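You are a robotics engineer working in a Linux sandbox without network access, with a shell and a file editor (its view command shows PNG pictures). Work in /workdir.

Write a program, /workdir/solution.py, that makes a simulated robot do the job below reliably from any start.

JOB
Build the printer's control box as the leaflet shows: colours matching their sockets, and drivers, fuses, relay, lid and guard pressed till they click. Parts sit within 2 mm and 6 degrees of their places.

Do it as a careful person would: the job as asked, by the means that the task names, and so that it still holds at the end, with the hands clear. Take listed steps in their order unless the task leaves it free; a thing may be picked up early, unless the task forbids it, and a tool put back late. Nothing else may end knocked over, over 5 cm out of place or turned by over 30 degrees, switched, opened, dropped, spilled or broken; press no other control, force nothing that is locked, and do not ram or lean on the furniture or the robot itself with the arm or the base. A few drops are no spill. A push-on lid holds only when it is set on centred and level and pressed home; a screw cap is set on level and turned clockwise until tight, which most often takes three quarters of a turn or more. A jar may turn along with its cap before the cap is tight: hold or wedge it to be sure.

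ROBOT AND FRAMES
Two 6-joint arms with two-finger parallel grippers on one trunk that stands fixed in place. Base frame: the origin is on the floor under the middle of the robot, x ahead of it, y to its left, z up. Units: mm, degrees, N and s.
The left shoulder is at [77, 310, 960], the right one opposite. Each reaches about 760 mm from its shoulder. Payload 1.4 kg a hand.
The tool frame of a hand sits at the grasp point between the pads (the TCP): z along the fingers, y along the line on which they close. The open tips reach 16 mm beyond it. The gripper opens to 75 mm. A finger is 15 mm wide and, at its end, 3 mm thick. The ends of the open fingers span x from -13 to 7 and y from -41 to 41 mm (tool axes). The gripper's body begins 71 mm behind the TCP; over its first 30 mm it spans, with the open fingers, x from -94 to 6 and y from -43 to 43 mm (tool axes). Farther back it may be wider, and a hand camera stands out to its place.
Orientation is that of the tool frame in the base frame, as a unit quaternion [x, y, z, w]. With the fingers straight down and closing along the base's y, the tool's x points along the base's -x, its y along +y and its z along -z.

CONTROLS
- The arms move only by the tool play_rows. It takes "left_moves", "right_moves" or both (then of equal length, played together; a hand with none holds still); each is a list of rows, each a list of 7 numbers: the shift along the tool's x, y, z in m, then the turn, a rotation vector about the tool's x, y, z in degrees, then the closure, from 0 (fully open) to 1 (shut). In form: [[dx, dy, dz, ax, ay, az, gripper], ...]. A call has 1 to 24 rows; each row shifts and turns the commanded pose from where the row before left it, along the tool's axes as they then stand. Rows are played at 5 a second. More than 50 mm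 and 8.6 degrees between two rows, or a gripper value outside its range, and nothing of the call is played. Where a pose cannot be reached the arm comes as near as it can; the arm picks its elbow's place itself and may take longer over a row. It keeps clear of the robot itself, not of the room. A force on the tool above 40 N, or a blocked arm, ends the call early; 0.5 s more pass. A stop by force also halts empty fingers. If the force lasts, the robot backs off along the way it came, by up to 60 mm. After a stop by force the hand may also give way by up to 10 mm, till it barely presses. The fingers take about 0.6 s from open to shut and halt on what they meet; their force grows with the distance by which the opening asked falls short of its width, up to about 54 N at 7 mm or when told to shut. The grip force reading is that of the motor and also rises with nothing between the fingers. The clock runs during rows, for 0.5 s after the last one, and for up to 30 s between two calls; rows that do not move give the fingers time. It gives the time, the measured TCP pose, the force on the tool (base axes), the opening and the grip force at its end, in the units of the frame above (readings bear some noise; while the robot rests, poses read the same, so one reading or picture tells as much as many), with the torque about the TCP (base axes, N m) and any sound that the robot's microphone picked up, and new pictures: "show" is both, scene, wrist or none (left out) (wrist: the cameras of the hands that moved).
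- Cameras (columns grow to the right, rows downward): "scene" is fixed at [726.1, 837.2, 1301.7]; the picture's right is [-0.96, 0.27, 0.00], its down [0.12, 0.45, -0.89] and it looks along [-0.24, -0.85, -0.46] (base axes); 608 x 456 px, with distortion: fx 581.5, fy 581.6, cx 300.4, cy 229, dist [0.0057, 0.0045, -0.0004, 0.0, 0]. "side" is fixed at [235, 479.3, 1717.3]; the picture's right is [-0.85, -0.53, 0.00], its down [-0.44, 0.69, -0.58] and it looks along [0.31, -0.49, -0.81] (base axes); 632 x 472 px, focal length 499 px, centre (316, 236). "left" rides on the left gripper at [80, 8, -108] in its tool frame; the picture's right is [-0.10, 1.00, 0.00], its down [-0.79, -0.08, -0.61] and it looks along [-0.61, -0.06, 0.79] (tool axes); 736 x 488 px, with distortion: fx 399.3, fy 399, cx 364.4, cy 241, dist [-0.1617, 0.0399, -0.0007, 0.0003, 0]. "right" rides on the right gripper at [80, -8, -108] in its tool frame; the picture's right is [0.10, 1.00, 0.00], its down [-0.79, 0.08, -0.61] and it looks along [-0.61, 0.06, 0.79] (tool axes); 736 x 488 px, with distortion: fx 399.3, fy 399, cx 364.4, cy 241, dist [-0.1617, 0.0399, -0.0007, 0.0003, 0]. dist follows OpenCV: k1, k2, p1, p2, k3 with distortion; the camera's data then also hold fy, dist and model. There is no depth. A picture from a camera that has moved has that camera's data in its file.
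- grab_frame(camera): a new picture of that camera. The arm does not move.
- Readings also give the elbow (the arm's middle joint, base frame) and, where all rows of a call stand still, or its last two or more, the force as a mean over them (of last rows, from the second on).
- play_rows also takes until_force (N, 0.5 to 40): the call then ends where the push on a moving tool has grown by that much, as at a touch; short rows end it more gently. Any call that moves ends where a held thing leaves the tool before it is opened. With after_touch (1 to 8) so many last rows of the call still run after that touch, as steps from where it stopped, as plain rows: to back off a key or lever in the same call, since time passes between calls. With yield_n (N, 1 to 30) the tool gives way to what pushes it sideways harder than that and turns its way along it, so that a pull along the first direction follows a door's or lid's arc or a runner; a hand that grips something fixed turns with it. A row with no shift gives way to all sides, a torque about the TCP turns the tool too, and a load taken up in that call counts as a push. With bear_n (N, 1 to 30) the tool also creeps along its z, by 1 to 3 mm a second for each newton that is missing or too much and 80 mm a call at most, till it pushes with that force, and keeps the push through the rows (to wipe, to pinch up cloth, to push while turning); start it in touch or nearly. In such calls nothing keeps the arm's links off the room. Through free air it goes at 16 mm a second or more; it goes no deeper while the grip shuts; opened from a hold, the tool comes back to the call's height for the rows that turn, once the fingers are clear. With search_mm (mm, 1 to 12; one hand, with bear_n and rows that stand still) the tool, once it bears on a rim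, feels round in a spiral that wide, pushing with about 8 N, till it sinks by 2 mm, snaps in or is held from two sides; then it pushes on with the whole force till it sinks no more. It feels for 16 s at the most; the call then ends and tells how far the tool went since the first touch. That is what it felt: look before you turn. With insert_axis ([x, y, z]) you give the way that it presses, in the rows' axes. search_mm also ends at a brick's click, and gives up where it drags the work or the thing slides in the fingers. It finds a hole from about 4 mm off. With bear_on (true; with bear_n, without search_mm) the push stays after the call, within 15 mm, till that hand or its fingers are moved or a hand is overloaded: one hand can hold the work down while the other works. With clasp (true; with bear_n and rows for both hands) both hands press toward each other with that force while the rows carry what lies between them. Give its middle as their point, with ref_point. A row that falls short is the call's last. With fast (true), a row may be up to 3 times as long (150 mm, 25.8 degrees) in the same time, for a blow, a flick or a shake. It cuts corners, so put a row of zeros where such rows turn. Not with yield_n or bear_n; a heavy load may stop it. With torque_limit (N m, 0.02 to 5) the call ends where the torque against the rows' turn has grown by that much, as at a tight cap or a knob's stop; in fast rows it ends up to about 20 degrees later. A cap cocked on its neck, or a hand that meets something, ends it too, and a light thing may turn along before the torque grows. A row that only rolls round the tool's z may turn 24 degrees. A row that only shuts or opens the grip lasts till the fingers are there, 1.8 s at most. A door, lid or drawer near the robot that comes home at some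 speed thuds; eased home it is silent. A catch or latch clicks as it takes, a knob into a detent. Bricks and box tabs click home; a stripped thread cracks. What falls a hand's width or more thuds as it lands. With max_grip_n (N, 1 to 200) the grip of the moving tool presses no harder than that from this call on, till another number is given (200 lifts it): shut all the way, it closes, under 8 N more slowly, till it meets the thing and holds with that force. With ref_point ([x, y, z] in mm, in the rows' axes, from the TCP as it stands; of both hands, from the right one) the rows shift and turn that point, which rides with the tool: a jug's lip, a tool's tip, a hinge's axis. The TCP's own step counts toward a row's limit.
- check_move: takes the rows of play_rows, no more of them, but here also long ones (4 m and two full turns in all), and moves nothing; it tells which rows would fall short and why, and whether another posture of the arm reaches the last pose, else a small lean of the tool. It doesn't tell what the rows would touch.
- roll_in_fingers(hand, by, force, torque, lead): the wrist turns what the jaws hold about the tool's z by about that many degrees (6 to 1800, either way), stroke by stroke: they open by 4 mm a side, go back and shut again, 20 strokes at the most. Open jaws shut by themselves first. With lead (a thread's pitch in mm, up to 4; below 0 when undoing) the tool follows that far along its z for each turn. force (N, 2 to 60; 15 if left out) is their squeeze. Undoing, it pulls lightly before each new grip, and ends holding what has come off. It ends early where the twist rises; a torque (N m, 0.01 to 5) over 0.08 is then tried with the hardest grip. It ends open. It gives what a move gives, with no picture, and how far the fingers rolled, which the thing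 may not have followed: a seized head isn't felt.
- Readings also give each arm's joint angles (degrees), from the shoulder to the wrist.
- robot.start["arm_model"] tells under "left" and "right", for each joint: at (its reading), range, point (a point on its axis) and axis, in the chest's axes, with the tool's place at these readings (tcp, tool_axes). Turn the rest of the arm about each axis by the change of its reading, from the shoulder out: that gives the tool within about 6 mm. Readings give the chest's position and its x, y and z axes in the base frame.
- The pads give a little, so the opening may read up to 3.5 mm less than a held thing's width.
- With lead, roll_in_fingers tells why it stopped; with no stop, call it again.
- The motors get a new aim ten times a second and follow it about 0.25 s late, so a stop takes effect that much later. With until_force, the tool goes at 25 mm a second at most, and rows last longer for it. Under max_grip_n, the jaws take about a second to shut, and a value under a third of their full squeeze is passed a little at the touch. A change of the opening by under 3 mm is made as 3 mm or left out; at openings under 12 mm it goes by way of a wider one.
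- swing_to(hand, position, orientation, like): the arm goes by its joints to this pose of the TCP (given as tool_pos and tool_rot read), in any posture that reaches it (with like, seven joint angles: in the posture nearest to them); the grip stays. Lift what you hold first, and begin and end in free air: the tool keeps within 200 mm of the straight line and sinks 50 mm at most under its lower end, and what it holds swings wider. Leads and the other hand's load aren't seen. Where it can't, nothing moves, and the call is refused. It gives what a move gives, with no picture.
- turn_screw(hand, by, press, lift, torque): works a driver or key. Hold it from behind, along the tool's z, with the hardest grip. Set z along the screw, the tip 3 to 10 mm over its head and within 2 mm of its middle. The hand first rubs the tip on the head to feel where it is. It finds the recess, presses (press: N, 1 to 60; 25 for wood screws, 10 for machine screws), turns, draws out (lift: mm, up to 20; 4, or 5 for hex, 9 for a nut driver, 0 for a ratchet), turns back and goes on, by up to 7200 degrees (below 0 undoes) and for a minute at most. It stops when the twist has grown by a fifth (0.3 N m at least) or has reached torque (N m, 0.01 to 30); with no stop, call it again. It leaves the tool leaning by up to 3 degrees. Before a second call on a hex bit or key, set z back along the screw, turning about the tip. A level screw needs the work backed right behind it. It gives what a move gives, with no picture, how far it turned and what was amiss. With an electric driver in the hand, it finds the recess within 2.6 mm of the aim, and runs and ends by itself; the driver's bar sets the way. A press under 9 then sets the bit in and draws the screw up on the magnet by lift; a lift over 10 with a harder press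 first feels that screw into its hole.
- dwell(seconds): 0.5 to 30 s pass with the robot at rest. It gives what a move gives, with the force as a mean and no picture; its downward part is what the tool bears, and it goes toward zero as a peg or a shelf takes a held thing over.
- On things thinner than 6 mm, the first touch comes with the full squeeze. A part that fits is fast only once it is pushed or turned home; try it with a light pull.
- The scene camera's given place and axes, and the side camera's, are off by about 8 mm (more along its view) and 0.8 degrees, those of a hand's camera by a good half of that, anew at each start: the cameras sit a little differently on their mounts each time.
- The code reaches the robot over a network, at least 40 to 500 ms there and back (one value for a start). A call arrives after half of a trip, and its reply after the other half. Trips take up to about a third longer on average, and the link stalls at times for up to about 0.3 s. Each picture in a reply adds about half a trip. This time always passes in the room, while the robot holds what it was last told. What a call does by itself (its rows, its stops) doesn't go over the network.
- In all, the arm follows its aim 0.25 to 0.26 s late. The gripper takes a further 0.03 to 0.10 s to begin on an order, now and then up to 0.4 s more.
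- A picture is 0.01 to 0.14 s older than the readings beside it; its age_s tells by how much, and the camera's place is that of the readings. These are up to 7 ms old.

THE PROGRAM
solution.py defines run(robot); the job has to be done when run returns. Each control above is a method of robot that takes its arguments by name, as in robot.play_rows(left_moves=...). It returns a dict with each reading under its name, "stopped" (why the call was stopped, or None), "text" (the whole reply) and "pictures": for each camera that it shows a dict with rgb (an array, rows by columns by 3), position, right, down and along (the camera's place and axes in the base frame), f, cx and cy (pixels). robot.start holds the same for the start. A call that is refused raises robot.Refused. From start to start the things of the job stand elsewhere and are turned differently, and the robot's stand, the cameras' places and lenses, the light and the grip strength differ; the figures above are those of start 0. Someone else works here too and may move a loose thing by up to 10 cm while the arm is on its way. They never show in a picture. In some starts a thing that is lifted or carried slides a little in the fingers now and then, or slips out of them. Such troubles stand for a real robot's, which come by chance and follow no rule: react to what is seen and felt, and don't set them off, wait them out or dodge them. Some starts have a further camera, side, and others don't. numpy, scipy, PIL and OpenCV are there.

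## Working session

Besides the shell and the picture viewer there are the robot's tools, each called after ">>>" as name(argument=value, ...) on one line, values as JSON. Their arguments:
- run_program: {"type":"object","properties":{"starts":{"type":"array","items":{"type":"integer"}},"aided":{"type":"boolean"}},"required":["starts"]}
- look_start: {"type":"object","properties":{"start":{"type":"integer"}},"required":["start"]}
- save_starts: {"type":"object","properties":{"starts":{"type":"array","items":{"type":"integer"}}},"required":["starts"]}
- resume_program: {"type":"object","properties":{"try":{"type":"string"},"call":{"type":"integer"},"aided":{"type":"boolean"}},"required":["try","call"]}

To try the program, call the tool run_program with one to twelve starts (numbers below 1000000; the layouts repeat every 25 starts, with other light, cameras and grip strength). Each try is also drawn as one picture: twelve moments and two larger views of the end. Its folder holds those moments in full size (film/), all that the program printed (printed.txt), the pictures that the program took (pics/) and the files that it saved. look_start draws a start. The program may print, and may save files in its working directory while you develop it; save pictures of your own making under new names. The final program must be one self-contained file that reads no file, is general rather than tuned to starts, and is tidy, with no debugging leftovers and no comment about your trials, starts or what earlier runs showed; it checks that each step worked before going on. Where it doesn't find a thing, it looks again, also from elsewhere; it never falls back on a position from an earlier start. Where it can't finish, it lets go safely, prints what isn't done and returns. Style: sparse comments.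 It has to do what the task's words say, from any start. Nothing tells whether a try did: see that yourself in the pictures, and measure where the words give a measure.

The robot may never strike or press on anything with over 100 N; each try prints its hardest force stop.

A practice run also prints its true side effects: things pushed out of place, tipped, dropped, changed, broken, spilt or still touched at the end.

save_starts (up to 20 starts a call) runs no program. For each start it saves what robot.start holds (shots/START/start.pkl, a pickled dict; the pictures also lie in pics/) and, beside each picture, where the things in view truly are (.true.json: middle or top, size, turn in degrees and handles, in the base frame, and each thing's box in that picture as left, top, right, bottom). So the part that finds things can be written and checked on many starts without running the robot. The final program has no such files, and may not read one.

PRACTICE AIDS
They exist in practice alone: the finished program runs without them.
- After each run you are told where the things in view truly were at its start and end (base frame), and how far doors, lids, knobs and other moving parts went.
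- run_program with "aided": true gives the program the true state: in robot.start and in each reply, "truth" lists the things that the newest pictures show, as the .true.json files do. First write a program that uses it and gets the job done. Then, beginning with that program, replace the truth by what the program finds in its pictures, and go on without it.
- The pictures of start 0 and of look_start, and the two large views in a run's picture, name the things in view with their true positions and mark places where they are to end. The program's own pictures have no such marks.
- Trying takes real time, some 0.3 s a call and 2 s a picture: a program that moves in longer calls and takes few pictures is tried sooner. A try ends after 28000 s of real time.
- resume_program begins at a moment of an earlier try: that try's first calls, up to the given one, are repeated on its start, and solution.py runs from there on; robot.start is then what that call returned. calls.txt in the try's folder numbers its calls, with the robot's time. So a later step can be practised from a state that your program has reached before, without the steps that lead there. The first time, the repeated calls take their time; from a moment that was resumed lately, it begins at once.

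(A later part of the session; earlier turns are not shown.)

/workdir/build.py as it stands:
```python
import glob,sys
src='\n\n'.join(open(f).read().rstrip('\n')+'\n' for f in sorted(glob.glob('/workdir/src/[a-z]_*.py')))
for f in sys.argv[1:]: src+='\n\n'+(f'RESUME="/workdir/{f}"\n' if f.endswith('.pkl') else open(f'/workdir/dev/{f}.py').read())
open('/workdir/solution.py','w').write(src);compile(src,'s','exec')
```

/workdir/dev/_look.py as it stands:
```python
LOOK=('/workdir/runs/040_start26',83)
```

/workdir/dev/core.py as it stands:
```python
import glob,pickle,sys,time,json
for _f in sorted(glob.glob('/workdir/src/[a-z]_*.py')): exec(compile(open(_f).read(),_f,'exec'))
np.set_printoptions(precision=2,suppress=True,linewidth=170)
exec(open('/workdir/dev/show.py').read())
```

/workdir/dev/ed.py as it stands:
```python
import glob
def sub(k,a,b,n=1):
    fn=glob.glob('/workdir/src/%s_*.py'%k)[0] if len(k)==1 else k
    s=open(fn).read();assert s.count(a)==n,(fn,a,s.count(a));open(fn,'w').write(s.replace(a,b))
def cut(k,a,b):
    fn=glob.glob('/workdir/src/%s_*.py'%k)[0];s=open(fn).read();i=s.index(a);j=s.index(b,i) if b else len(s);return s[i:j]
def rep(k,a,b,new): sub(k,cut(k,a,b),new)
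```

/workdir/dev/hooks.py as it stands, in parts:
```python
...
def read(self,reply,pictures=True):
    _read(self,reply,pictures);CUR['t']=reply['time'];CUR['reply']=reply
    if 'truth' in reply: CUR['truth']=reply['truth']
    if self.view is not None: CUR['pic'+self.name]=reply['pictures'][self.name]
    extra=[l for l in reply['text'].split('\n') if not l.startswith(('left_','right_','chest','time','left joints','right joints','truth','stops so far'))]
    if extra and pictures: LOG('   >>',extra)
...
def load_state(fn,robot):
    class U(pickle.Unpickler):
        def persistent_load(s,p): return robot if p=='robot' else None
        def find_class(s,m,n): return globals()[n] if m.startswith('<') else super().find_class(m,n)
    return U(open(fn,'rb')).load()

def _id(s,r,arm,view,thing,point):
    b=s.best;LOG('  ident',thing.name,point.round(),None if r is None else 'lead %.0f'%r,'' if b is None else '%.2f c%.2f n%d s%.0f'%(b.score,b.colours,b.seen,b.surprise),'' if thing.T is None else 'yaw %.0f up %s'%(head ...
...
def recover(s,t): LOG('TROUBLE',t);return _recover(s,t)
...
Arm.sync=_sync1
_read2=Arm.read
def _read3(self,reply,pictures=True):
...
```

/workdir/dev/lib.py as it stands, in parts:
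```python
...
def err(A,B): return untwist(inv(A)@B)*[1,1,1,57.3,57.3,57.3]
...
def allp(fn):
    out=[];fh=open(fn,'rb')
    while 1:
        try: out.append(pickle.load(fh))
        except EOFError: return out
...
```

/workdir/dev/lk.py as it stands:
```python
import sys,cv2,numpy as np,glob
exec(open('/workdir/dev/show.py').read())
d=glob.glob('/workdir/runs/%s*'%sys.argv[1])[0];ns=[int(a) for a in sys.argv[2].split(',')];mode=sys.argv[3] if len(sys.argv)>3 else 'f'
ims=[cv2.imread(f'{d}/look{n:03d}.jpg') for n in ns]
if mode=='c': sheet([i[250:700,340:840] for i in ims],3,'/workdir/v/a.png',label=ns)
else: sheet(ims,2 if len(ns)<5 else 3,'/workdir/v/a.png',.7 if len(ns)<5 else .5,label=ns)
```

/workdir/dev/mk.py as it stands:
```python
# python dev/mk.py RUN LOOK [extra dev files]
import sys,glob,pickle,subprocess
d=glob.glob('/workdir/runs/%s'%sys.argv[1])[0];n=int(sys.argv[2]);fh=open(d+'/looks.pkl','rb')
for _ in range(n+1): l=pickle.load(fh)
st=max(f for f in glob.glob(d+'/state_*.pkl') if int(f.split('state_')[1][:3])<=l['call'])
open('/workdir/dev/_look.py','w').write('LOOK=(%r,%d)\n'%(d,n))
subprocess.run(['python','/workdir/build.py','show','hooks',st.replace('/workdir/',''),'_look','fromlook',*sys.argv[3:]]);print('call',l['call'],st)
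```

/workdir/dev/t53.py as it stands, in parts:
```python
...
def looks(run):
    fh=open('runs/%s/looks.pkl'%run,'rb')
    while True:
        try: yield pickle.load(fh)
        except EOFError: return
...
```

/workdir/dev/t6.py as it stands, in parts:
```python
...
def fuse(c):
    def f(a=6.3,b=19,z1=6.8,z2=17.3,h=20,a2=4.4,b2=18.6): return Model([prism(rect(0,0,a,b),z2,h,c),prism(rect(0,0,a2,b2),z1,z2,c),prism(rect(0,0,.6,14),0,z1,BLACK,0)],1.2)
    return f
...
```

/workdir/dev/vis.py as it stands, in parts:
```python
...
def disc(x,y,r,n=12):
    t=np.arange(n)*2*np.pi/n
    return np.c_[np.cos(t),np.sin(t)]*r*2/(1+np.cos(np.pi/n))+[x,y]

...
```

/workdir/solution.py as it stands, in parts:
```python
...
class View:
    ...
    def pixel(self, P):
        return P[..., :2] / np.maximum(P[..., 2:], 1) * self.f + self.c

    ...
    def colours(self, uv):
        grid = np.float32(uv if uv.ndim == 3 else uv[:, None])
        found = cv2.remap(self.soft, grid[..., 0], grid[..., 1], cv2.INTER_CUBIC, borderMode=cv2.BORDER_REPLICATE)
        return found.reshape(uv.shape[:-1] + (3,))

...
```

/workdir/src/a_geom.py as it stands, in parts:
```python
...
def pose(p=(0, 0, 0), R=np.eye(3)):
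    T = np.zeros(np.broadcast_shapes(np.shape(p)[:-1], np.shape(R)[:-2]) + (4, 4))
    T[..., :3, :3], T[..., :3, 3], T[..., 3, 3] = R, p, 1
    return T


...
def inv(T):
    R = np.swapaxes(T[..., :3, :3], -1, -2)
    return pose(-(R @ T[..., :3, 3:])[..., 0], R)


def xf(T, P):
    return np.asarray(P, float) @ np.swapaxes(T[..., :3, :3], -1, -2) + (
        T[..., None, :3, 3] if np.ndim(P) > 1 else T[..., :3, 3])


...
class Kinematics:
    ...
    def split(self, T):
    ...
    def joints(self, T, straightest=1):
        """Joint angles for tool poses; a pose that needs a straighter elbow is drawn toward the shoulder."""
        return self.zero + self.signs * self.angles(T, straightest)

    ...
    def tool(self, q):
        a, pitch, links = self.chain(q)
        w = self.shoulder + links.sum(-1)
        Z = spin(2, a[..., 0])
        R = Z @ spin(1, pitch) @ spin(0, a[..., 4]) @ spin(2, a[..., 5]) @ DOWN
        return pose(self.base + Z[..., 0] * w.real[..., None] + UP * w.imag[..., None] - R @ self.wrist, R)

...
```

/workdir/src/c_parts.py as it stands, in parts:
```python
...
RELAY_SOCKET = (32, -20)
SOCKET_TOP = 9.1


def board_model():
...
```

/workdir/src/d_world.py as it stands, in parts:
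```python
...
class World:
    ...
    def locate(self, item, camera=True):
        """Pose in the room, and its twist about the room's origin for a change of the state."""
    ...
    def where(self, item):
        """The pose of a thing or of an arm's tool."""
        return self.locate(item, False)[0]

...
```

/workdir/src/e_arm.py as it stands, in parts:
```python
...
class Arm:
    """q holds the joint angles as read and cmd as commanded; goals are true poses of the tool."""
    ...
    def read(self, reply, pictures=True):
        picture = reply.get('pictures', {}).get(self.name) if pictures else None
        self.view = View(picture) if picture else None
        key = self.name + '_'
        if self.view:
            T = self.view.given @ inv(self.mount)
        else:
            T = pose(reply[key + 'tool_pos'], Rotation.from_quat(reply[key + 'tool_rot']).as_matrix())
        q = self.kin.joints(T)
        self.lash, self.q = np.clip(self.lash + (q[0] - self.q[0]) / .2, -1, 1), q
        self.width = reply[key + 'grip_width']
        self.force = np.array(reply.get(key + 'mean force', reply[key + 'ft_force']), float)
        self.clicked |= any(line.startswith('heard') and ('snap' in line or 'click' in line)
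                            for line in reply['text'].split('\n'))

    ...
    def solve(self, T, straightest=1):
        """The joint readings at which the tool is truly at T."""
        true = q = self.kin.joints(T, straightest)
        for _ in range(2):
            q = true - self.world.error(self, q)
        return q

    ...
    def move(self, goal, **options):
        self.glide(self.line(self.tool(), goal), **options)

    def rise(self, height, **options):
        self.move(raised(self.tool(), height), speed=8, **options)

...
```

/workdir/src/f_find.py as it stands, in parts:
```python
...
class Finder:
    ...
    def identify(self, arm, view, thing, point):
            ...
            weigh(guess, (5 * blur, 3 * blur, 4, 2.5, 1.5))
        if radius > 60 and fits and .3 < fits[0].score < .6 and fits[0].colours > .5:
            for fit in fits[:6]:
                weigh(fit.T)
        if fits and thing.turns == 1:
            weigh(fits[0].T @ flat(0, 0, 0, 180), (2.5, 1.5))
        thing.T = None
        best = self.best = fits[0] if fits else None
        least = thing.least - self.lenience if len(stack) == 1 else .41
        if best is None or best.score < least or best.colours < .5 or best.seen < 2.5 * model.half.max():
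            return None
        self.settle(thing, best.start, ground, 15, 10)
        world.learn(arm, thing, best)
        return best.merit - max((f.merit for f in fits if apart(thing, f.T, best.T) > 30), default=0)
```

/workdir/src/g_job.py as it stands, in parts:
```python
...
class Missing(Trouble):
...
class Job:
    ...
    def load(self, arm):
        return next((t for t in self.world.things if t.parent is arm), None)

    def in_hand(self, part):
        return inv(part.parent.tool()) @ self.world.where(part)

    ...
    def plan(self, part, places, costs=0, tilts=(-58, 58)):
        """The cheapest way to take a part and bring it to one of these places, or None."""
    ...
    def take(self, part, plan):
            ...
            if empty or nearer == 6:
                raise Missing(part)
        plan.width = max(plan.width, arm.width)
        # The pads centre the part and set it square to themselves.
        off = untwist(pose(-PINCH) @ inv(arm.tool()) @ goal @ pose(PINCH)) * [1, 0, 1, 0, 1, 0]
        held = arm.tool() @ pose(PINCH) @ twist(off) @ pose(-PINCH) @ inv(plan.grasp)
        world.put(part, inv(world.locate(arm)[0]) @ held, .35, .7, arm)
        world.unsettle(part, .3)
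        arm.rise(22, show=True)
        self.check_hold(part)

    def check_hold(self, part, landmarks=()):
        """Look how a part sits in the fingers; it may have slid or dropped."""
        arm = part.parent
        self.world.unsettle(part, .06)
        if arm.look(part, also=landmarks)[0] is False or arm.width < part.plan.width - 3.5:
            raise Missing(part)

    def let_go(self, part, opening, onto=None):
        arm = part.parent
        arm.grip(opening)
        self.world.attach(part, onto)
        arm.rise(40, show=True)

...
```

```bash
cd /workdir && cat > /tmp/e.py <<'E'
exec(open('/workdir/dev/ed.py').read())
sub('g','''        arm.rise(22, show=True)
        self.check_hold(part)

''','''        start = arm.tool()
        arm.rise(22, show=True)
        self.check_hold(part)
        if part in self.fuses and self.holder_follows(part, held):
            arm.move(start, speed=6)
            self.let_go(part, plan.opening)
            raise Missing(part, 'jams in its holder')

    def holder_follows(self, fuse, stood):
        """Whether the dark face of the holder shows under a lifted fuse rather than where it stood."""
        def light(T):
            T = inv(self.world.locate(fuse.parent)[0]) @ T
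            eye = inv(T)[:2, 3]
            face = np.c_[eye / np.abs(eye / HOLDER).max() + disc(0, 0, 1.8), np.full(12, 3)]
            return np.median(fuse.parent.last.colours(fuse.parent.last.pixel(xf(T, face))).mean(1))

        return stood[2, 2] > .95 and light(self.world.where(fuse)) < .7 * light(stood)

''')
sub('c','''SOCKET_TOP = 9.1
''','''SOCKET_TOP = 9.1
HOLDER = (3.2, 11)  # half the width and length of a fuse's holder on the tray
''')
sub('f','''        least = thing.least - self.lenience if len(stack) == 1 else .41
        if best is None or best.score < least or best.colours < .5 or''','''        least, hues = (thing.least - self.lenience, .5) if len(stack) == 1 else (.41, .35)
        if best is None or best.score < least or best.colours < hues or''')
E
python /tmp/e.py; cat > dev/t70.py <<'E'
exec(open('/workdir/dev/lib.py').read())
for run in sys.argv[1:]:
    A=allp(glob.glob('/workdir/runs/%s*/both.pkl'%run)[0])
    for h in('left','right'):
        B=[a for a in A if a[0]==h]
        E=np.array([err(a[4]@inv(a[5]),pose(a[1],Rotation.from_quat(a[2]).as_matrix())) for a in B]);W=np.array([a[6] for a in B])
        print(run,h,len(B),'mean',E.mean(0),'sd',E.std(0),'corr w',np.array([np.corrcoef(W,E[:,k])[0,1] for k in range(6)]))
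        D=np.array([np.delete(a[3],2)-a[7] for a in B]);print('    joints-q',D.mean(0),D.std(0))
        for e,w in list(zip(E,W))[20:32]: print('      ',e,w)
E
python dev/t70.py 044_start43 044_start44
```

```text
044_start43 left 79 mean [ 0.12 -0.31 -0.05  0.01 -0.04  0.07] sd [0.17 0.16 0.16 0.04 0.04 0.04] corr w [-0.02 -0.09 -0.    0.13  0.06  0.1 ]
    joints-q [ 0.03 -0.02  0.01 -0.03  0.   -0.04] [0.03 0.05 0.09 0.05 0.04 0.04]
       [ 0.15 -0.24 -0.17 -0.09  0.    0.12] 28.6
       [-0.08 -0.1  -0.29  0.   -0.08  0.04] 10.9
       [ 0.33  0.09 -0.06  0.05  0.01  0.08] 10.9
       [ 0.06 -0.33  0.16  0.01 -0.07  0.03] 10.9
       [ 0.04 -0.34 -0.26  0.06 -0.14  0.07] 10.9
       [-0.13 -0.32 -0.24 -0.   -0.07  0.08] 10.9
       [ 0.26 -0.48 -0.07  0.01 -0.04  0.08] 17.9
       [-0.23 -0.15  0.01 -0.03 -0.04  0.07] 74.9
       [ 0.23 -0.44  0.2   0.03 -0.1   0.09] 29.1
       [ 0.32 -0.26 -0.25 -0.02 -0.01  0.03] 29.1
       [ 0.13 -0.46  0.04 -0.02 -0.08  0.04] 10.9
       [-0.16 -0.48 -0.27 -0.03 -0.01  0.06] 10.9
044_start43 right 64 mean [ 0.04 -0.08  0.06  0.01 -0.    0.04] sd [0.48 0.26 0.2  0.07 0.05 0.05] corr w [ 0.11  0.07 -0.41 -0.13  0.17 -0.07]
    joints-q [ 0.02 -0.01  0.07 -0.06  0.    0.05] [0.04 0.19 0.35 0.14 0.05 0.04]
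       [-0.21  0.39  0.17  0.1   0.03  0.03] 75.0
       [-0.44  0.05  0.34  0.07 -0.04 -0.08] 75.0
       [-0.29  0.44  0.08 -0.07 -0.01  0.13] 75.0
       [-0.48  0.15  0.12 -0.05 -0.02  0.08] 75.0
       [-0.12  0.26 -0.1   0.06  0.    0.03] 75.0
       [ 0.54 -0.02  0.01 -0.01  0.06  0.07] 75.0
       [-0.1  -0.11  0.16  0.01  0.01 -0.02] 75.0
       [-0.03  0.16  0.05  0.05  0.02  0.02] 75.0
       [ 0.48 -0.1  -0.04  0.05  0.03  0.08] 75.0
       [ 0.63 -0.55 -0.46 -0.13  0.06 -0.04] 75.0
       [ 0.56 -0.1  -0.06 -0.03  0.09  0.04] 75.0
       [ 0.58 -0.19 -0.07 -0.09  0.01  0.03] 75.0
044_start44 left 92 mean [-0.53 -0.12 -0.13 -0.06 -0.07 -0.05] sd [0.15 0.16 0.17 0.05 0.05 0.04] corr w [-0.06 -0.14 -0.11  0.15 -0.05 -0.15]
    joints-q [ 0.02  0.06 -0.12  0.03  0.09  0.05] [0.04 0.05 0.07 0.07 0.04 0.04]
       [-0.55  0.04 -0.02 -0.12 -0.11 -0.11] 19.4
       [-0.26 -0.21 -0.38 -0.11 -0.07 -0.08] 19.4
       [-0.28 -0.13 -0.39 -0.1  -0.08 -0.08] 19.4
       [-0.29 -0.25 -0.4  -0.09 -0.09 -0.08] 19.4
       [-0.21 -0.16 -0.42 -0.08 -0.09 -0.08] 19.4
       [-0.32 -0.2  -0.33 -0.06 -0.1  -0.08] 19.4
       [-0.65 -0.3  -0.09  0.01 -0.05 -0.03] 26.3
       [-0.75 -0.16 -0.08 -0.07 -0.08 -0.12] 74.9
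       [-0.57 -0.31 -0.09  0.02 -0.03 -0.01] 29.2
       [-0.7  -0.15  0.1  -0.05 -0.07 -0.03] 29.2
       [-0.33 -0.2  -0.06  0.02 -0.04 -0.06] 11.2
       [-0.81 -0.35 -0.1  -0.09 -0.11 -0.01] 11.2
044_start44 right 56 mean [ 0.2   0.12 -0.06 -0.06 -0.06  0.01] sd [0.36 0.45 0.2  0.05 0.06 0.05] corr w [-0.3   0.28  0.05  0.19  0.13 -0.19]
    joints-q [-0.02  0.01  0.   -0.04 -0.05 -0.01] [0.08 0.09 0.16 0.12 0.08 0.08]
       [ 0.45 -0.26  0.12 -0.13 -0.11  0.16] 18.0
       [ 0.53 -0.11  0.28 -0.17 -0.09  0.09] 36.0
       [-0.01  0.35 -0.22  0.04  0.04  0.04] 74.9
       [-0.01  0.88 -0.01 -0.02 -0.01  0.  ] 32.0
       [-0.24  0.64 -0.04 -0.    0.01 -0.  ] 32.0
       [-0.01  0.6   0.02 -0.04  0.07 -0.08] 14.8
       [-0.35  0.22  0.44 -0.06 -0.04 -0.02] 14.8
       [-0.06  0.19  0.08 -0.05  0.07  0.02] 14.8
       [ 0.05  0.08 -0.06 -0.01  0.01  0.08] 14.8
       [-0.1   0.31 -0.09 -0.   -0.05  0.07] 21.6
       [-0.11  0.17 -0.18 -0.   -0.03 -0.05] 74.9
       [-0.24  0.16  0.02 -0.09 -0.01  0.01] 68.8
```

```bash
cd /workdir && cat > dev/t70.py <<'E'
exec(open('/workdir/dev/lib.py').read())
for run in sys.argv[1:]:
    d=glob.glob('/workdir/runs/%s*'%run)[0];A=allp(d+'/both.pkl');j=None
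    exec(open('/workdir/dev/hooks.py').read().split('def _id(')[0].split('class _Counter')[1].join(['import types\nclass _Counter','']))
    j=load_state(glob.glob(d+'/state_*_board.pkl')[0],None)
    for h in('left','right'):
        B=[a for a in A if a[0]==h];kin=getattr(j,h).kin
        Tc=np.array([a[4]@inv(a[5]) for a in B]);Tt=np.array([pose(a[1],Rotation.from_quat(a[2]).as_matrix()) for a in B]);Tj=kin.tool(np.array([np.delete(a[3],2) for a in B]))
        for nm,X,Y in(('tool-cam',Tt,Tc),('tool-joint',Tt,Tj),('cam-joint',Tc,Tj)):
            D=(X-Y)[:,:3,3];M=np.concatenate([np.tile(np.eye(3),(len(B),1,1)),Y[:,:3,:3]],2).reshape(-1,6)
            c=np.linalg.solve(M.T@M+.1*np.eye(6),M.T@D.ravel());r=(D.ravel()-M@c).reshape(-1,3)
            print(run,h,nm,'mean',D.mean(0),'sd',D.std(0),'fit base',c[:3],'tool',c[3:],'res',r.std(0),'rot',np.array([err(y,x)[3:] for x,y in zip(X,Y)]).std(0))
E
python dev/t70.py 044_start43 044_start44
```

```text
044_start43 left tool-cam mean [-0.1  -0.31  0.04] sd [0.16 0.18 0.17] fit base [ 0.31 -0.18  0.06] tool [ 0.42 -0.12 -0.04] res [0.16 0.16 0.15] rot [0.04 0.04 0.04]
044_start43 left tool-joint mean [-0.17 -0.04 -0.09] sd [0.24 0.28 0.27] fit base [-0.12  0.02 -0.23] tool [ 0.03 -0.06 -0.14] res [0.24 0.28 0.27] rot [0.05 0.06 0.06]
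044_start43 left cam-joint mean [-0.07  0.27 -0.13] sd [0.23 0.31 0.25] fit base [-0.43  0.2  -0.29] tool [-0.39  0.07 -0.1 ] res [0.23 0.29 0.25] rot [0.04 0.05 0.05]
044_start43 right tool-cam mean [-0.08  0.24 -0.06] sd [0.45 0.24 0.16] fit base [-0.24  0.82 -0.45] tool [-0.09 -0.76 -0.39] res [0.14 0.18 0.16] rot [0.07 0.05 0.05]
044_start43 right tool-joint mean [-0.07 -0.12  0.1 ] sd [0.23 0.24 0.31] fit base [-0.05 -0.13  0.02] tool [-0.    0.02 -0.09] res [0.23 0.23 0.31] rot [0.06 0.06 0.06]
044_start43 right cam-joint mean [ 0.02 -0.35  0.16] sd [0.47 0.33 0.31] fit base [ 0.2  -0.95  0.46] tool [0.08 0.78 0.29] res [0.24 0.23 0.31] rot [0.05 0.05 0.05]
044_start44 left tool-cam mean [ 0.49 -0.11  0.2 ] sd [0.16 0.18 0.19] fit base [-0.4  -0.01  0.05] tool [-0.91 -0.11 -0.03] res [0.16 0.15 0.16] rot [0.05 0.05 0.04]
044_start44 left tool-joint mean [ 0.08 -0.06  0.18] sd [0.28 0.26 0.25] fit base [ 0.13 -0.1   0.39] tool [0.09 0.04 0.2 ] res [0.28 0.26 0.26] rot [0.06 0.06 0.06]
044_start44 left cam-joint mean [-0.41  0.05 -0.02] sd [0.28 0.27 0.27] fit base [ 0.53 -0.09  0.34] tool [0.99 0.15 0.23] res [0.27 0.23 0.26] rot [0.04 0.04 0.04]
044_start44 right tool-cam mean [ 0.32 -0.06  0.04] sd [0.32 0.42 0.21] fit base [ 0.6  -0.13 -0.29] tool [ 0.47  0.28 -0.36] res [0.17 0.16 0.17] rot [0.05 0.06 0.05]
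044_start44 right tool-joint mean [ 0.15 -0.02  0.18] sd [0.24 0.26 0.25] fit base [0.19 0.01 0.12] tool [ 0.09 -0.04 -0.06] res [0.23 0.25 0.24] rot [0.06 0.06 0.06]
044_start44 right cam-joint mean [-0.17  0.04  0.14] sd [0.33 0.42 0.24] fit base [-0.41  0.14  0.42] tool [-0.38 -0.31  0.3 ] res [0.21 0.24 0.22] rot [0.05 0.05 0.05]
```

```bash
cd /workdir && cat > /tmp/e.py <<'E'
exec(open('/workdir/dev/ed.py').read())
sub('e','''        if self.view:
            T = self.view.given @ inv(self.mount)
        else:
            T = pose(reply[key + 'tool_pos'], Rotation.from_quat(reply[key + 'tool_rot']).as_matrix())
        q = self.kin.joints(T)
''','''        q = self.kin.joints(pose(reply[key + 'tool_pos'], Rotation.from_quat(reply[key + 'tool_rot']).as_matrix()))
''')
E
python /tmp/e.py; python - <<'E'
s=open('/workdir/dev/hooks.py').read();s=s[:s.index('_read2=Arm.read')];open('/workdir/dev/hooks.py','w').write(s)
E
awk '/PLAN driver 3/,/HOME driver 3/' runs/044_start44/log.txt | cut -c1-250; grep -n "stopped" runs/044_start43/log.txt | cut -c1-250; tail -12 runs/044_start43/log.txt | cut -c1-250
```

```text
 534.0 PLAN driver 3 left w 12.0 tilt 18 14 [ 19.  27. 120.  17.  96.  18.] [ 50.  61.  53.  59. 103.  53.] to [391. -82. 764.] yaw -90 up 1.00 cpu 0.0
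 539.4   look065 l driver 3 0.76,s0 n186
 542.9   look066 l driver 3 0.80,s0 n175
 546.3   look067 l driver 3 0.75,s1 n181
 557.1   creep True 6
 558.2    >> ['stopped in row 1 (left hand): the force on the tool passed its limit at 40 N (the readings are from after the stop); the commanded pose is now the measured one']
 559.1 TROUBLE the left arm was stopped: stopped in row 1 (left hand): the force on the tool passed its limit at 40 N (the readings are from after the stop); the commanded pose is now the measured one
 562.7 PLAN driver 3 left w 12.0 tilt 18 14 [ 18.  27. 120.  17.  95.  18.] [ 50.  61.  53.  59. 103.  53.] to [391. -81. 764.] yaw -90 up 1.00 cpu 0.0
 565.7   look068 l driver 3 0.43,s10/0.79,s4 n185
 569.1   look069 l driver 3 0.80,s0 n175
 572.5   look070 l driver 3 0.76,s0 n180
 575.6   creep True 1
 580.4   look071 l driver 3 0.76,s2 n152
 580.4  took driver 3 13.7 [-0.14  0.03  1.11  0.13  0.14 -0.04]
 585.8   look072 l driver 3 0.73,s0 n153
 585.8       + board 0.66,s2 n482
 588.9   look073 l driver 3 0.66,s0 n150
 588.9       + board 0.64,s1 n517
 605.1   creep True 9
 606.0   look074 l driver 3 0.69,s0 n150
 606.0       + board 0.63,s1 n515
 608.8   creep True 1
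 609.7   look075 l driver 3 0.68,s0 n149
 609.7       + board 0.62,s0 n517
 609.7  lined driver 3 [ 0. -0.] [ 1.49  1.35 11.24 -3.9   1.3   0.08]
 611.9   sink [-0.26  0.63  6.35] [-0.64  0.8   2.46]
 613.6   press 3 5.70 [-0.31  0.3 ] [-1.56  1.42  3.83]
 615.3   press 7 4.37 [-0.72  0.09] [ 0.38 -0.76  8.1 ]
 617.0   press 11 3.43 [-0.98 -0.73] [ 0.44 -0.18 12.27]
 618.8   press 15 2.28 [-0.73 -1.8 ] [ 0.08  0.23 16.33]
 620.5    >> ['heard: snap']
 620.5   press 18 -1.08 [-1.08 -2.47] [ 0.55  0.58 19.62]
 626.9   look076 l board 0.64,s1 n457; driver 3 0.63,s1 n148
 626.9 HOME driver 3 [ 0.15 -0.03 -0.01  0.07 -0.18  0.06]
169: 515.7    >> ['stopped in row 4 (left hand): the arm was blocked; the commanded pose is now the measured one']
190: 560.4    >> ['heard: snap', 'stopped in row 4 (left hand): the force on the tool passed its limit at 56 N (the readings are from after the stop); the commanded pose is now the measured one']
303:1139.0    >> ["stopped in row 12 (left hand): the force on the tool changed by as much as was asked; the commanded pose now lies on the row's line, as far along as the tool got"]
1043.0   look132 l 
1053.5   look133 r 
1064.2   look134 l 
1075.5   look135 r lid NO 0.08,s19 n325; lid NO 0.08,s10 n326
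1088.0   look136 l 
1098.0   look137 r 
1107.3   look138 l 
1116.6   look139 r 
1120.8   look140 r 
1125.1   look141 r 
1125.1 PLAN yellow fuse left w 6.3 tilt 0 12 [-26.   1. 108.  72.  89.  -6.] [  4.  43.  91.  46. 101.  79.] to [477. 259. 754.] yaw 165 up 1.00 cpu 0.0
1139.0    >> ["stopped in row 12 (left hand): the force on the tool changed by as much as was asked; the commanded pose now lies on the row's line, as far along as the tool got"]
```

```bash
cd /workdir && sed -n 146,194p runs/044_start43/log.txt | cut -c1-200; rm -f v/a.png; python dev/lk.py 044_start44 67,68,70,71,72,76 c
```

```text
 471.6   look059 l driver 4 0.73,s0 n168
 474.4   creep True 1
 479.4   look060 l driver 4 0.70,s9 n136
 479.4  took driver 4 11.2 [ 0.04 -1.09 -0.14 -0.65 -0.41 -0.24]
 485.2   look061 l driver 4 0.70,s1 n135
 485.2       + board 0.62,s1 n441
 488.5   look062 l driver 4 0.64,s0 n132
 488.5       + board 0.56,s3 n448
 494.8   creep True 3
 495.8   look063 l driver 4 0.67,s0 n134
 495.8       + board 0.58,s3 n443
 498.6   creep True 1
 499.6   look064 l driver 4 0.67,s0 n135
 499.6       + board 0.57,s0 n445
 499.6  lined driver 4 [ 0. -0.] [ 1.79  2.1  12.61 -8.87  2.1  -0.1 ]
 501.8   sink [0.65 0.91 7.58] [-0.46  0.61  1.55]
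 503.6   press 3 4.93 [0.93 1.08] [ 0.58 -0.48  4.22]
 505.4   press 7 4.48 [ 1.03 -0.02] [-0.6   0.7   9.33]
 507.2   press 11 4.14 [ 1.13 -0.38] [ 1.1  -0.48 14.67]
 508.9   press 15 3.72 [ 0.32 -1.39] [-0.44  0.35 17.87]
 510.7   press 18 2.13 [-0.68 -3.67] [ 0.25  0.19 21.23]
 512.4   press 21 1.47 [-1.08 -5.06] [ 0.85  0.75 24.31]
 514.2   press 24 -1.10 [-1.94 -6.36] [ 2.23  0.14 27.07]
 515.7    >> ['stopped in row 4 (left hand): the arm was blocked; the commanded pose is now the measured one']
 516.6   press 27 8.97 [2.62 1.24] [-0.3  0.2  0.4]
 519.1   look065 l driver 4 0.66,s0 n131
 519.1       + board 0.24,s3/0.24,s2/0.56,s9 n419
 524.5   look066 l case 0.14,s1/0.29,s3/0.59,s7 n216; board 0.57,s1 n453
 528.7   look067 l driver 4 0.68,s0 n137
 528.7       + board 0.60,s3 n446
 541.4   creep True 7
 542.4   look068 l driver 4 0.68,s0 n135
 542.4       + board 0.59,s1 n449
 545.3   creep True 1
 546.3   look069 l driver 4 0.67,s0 n137
 546.3       + board 0.58,s0 n450
 546.3  lined driver 4 [ 0. -0.] [ 1.42  2.61 13.74 -8.5   2.08  0.34]
 548.5   sink [0.15 1.05 7.67] [-1.06  0.64  1.52]
 550.3   press 3 4.98 [-0.01  0.34] [-0.16  0.28  3.05]
 552.0   press 7 4.05 [-0.26 -0.39] [-2.44  2.25  8.4 ]
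 553.8   press 11 3.81 [-0.01 -1.22] [ 1.68 -0.9  15.18]
 555.5   press 15 3.07 [-0.63 -2.56] [ 0.48  0.31 17.86]
 557.3   press 18 2.70 [-1.37 -3.55] [-1.4   2.09 21.27]
 559.0   press 21 0.92 [-2.85 -5.56] [ 1.05 -0.17 23.84]
 560.4    >> ['heard: snap', 'stopped in row 4 (left hand): the force on the tool passed its limit at 56 N (the readings are from after the stop); the commanded pose is now the measured one']
 561.4   press 24 1.53 [ 0.47 -1.45] [ 1.4 -1.2  1.2]
 568.2   look070 l board 0.60,s0 n377; driver 4 0.63,s1 n141
 568.2 HOME driver 4 [ 0.08  0.03  0.04  0.04 -0.18  0.16]
 568.2 PLAN red fuse left w 6.3 tilt 5 6 [-11.  52.  73.  50.  87.  -9.] [28. 51. 73. 52. 92. 28.] to [443.  69. 763.] yaw 90 up 1.00 cpu 0.0
```

View /workdir/v/a.png

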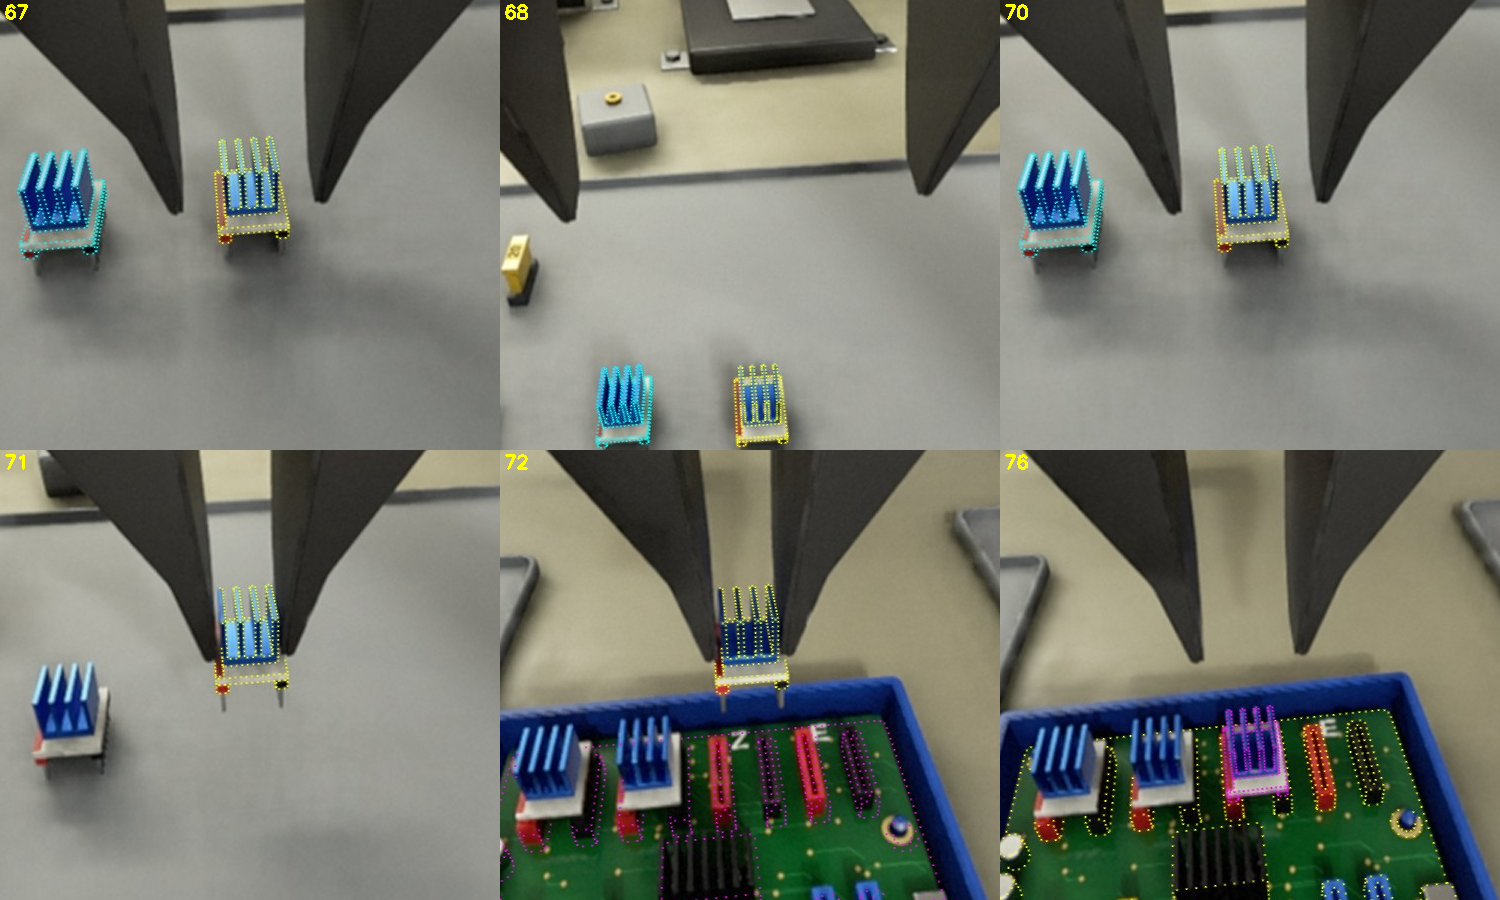

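```bash
cd /workdir && grep -ho "passed its limit at [0-9]* N" runs/0[2-4]*/log.txt | sort | uniq -c; cat > dev/tr.py <<'E'
def trial(job):
    arm=job.left;part=job.fuses[1]
    fh=open(LOOK[0]+'/looks.pkl','rb')
    for _ in range(LOOK[1]): l=pickle.load(fh)
    stood=l['things'][part.name][0];start=stood@inv(job.in_hand(part))
    job.check_hold(part)
    print('follows',job.holder_follows(part,stood))
    arm.move(start,speed=6)
    job.let_go(part,23)
    job.recover(Missing(part,'jams'))
E
python dev/mk.py 044_start43 82 tr
```

```text
      9 passed its limit at 40 N
      1 passed its limit at 56 N
call 250 /workdir/runs/044_start43/state_243_yellowfuse.pkl
```

>>> resume_program(try="044_start43", call=250)

```text
start 43: the program ran to its end; ended at 1203 s after 247 calls; force stops 1, the hardest at 56 N; side effects: none; picture: runs/045_start43/film.png
truly, at the start (base frame, mm): controller case middle [600.0, -7.0, 761.0], turned -13.0 degrees; main board middle [532.0, 196.0, 765.0], turned -87.0 degrees; case fan middle [501.0, -399.0, 759.0], turned 105.0 degrees; stepper driver middle [490.0, 334.0, 765.0], turned -87.0 degrees; stepper driver middle [492.0, 292.0, 765.0], turned -87.0 degrees; stepper driver middle [555.0, 337.0, 765.0], turned -87.0 degrees; stepper driver middle [557.0, 295.0, 765.0], turned -87.0 degrees; blade fuse middle [488.0, 382.0, 764.0], turned -87.0 degrees; blade fuse middle [552.0, 385.0, 764.0], turned -87.0 degrees; relay middle [595.0, -464.0, 758.0], turned 117.0 degrees; case lid middle [527.0, -170.0, 781.0], turned 171.0 degrees; fan guard middle [543.0, -321.0, 758.0], turned 72.0 degrees; lid tray middle [524.0, -262.0, 754.0], turned -90.0 degrees; board tray middle [523.0, 274.0,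 755.0], turned -87.0 degrees
truly, at the end (base frame, mm): controller case middle [462.0, 35.0, 761.0], turned -89.0 degrees; main board middle [461.0, 35.0, 772.0], turned -89.0 degrees; case fan middle [461.0, 35.0, 811.0], turned -179.0 degrees; stepper driver middle [482.0, 72.0, 776.0], turned -89.0 degrees; stepper driver middle [482.0, 48.0, 776.0], turned -89.0 degrees; stepper driver middle [483.0, 0.0, 776.0], turned -88.0 degrees; stepper driver middle [482.0, 24.0, 776.0], turned -89.0 degrees; blade fuse middle [441.0, 73.0, 774.0], turned -89.0 degrees; blade fuse middle [441.0, 55.0, 774.0], turned -89.0 degrees; relay middle [442.0, 3.0, 776.0], turned -89.0 degrees; case lid middle [462.0, 35.0, 795.0], turned 91.0 degrees; fan guard middle [462.0, 35.0, 821.0], turned 91.0 degrees; board tray middle [514.0, 276.0, 755.0], turned -87.0 degrees; lid tray middle [524.0, -262.0, 754.0], turned -90.0 degrees; red lead middle [533.0, -520.0, 752.0]; green lead middle [533.0, -588.0, 752.0]
truly, parts that move: brass insert slides from 0 (shut) to 3 (open) mm: 0 at the start, 0 to 0 on the way, 0 at the end
follows True
The control box is built.
t 1203.1
```

```bash
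cd /workdir && python build.py show hooks
```

```text
(no output)
```

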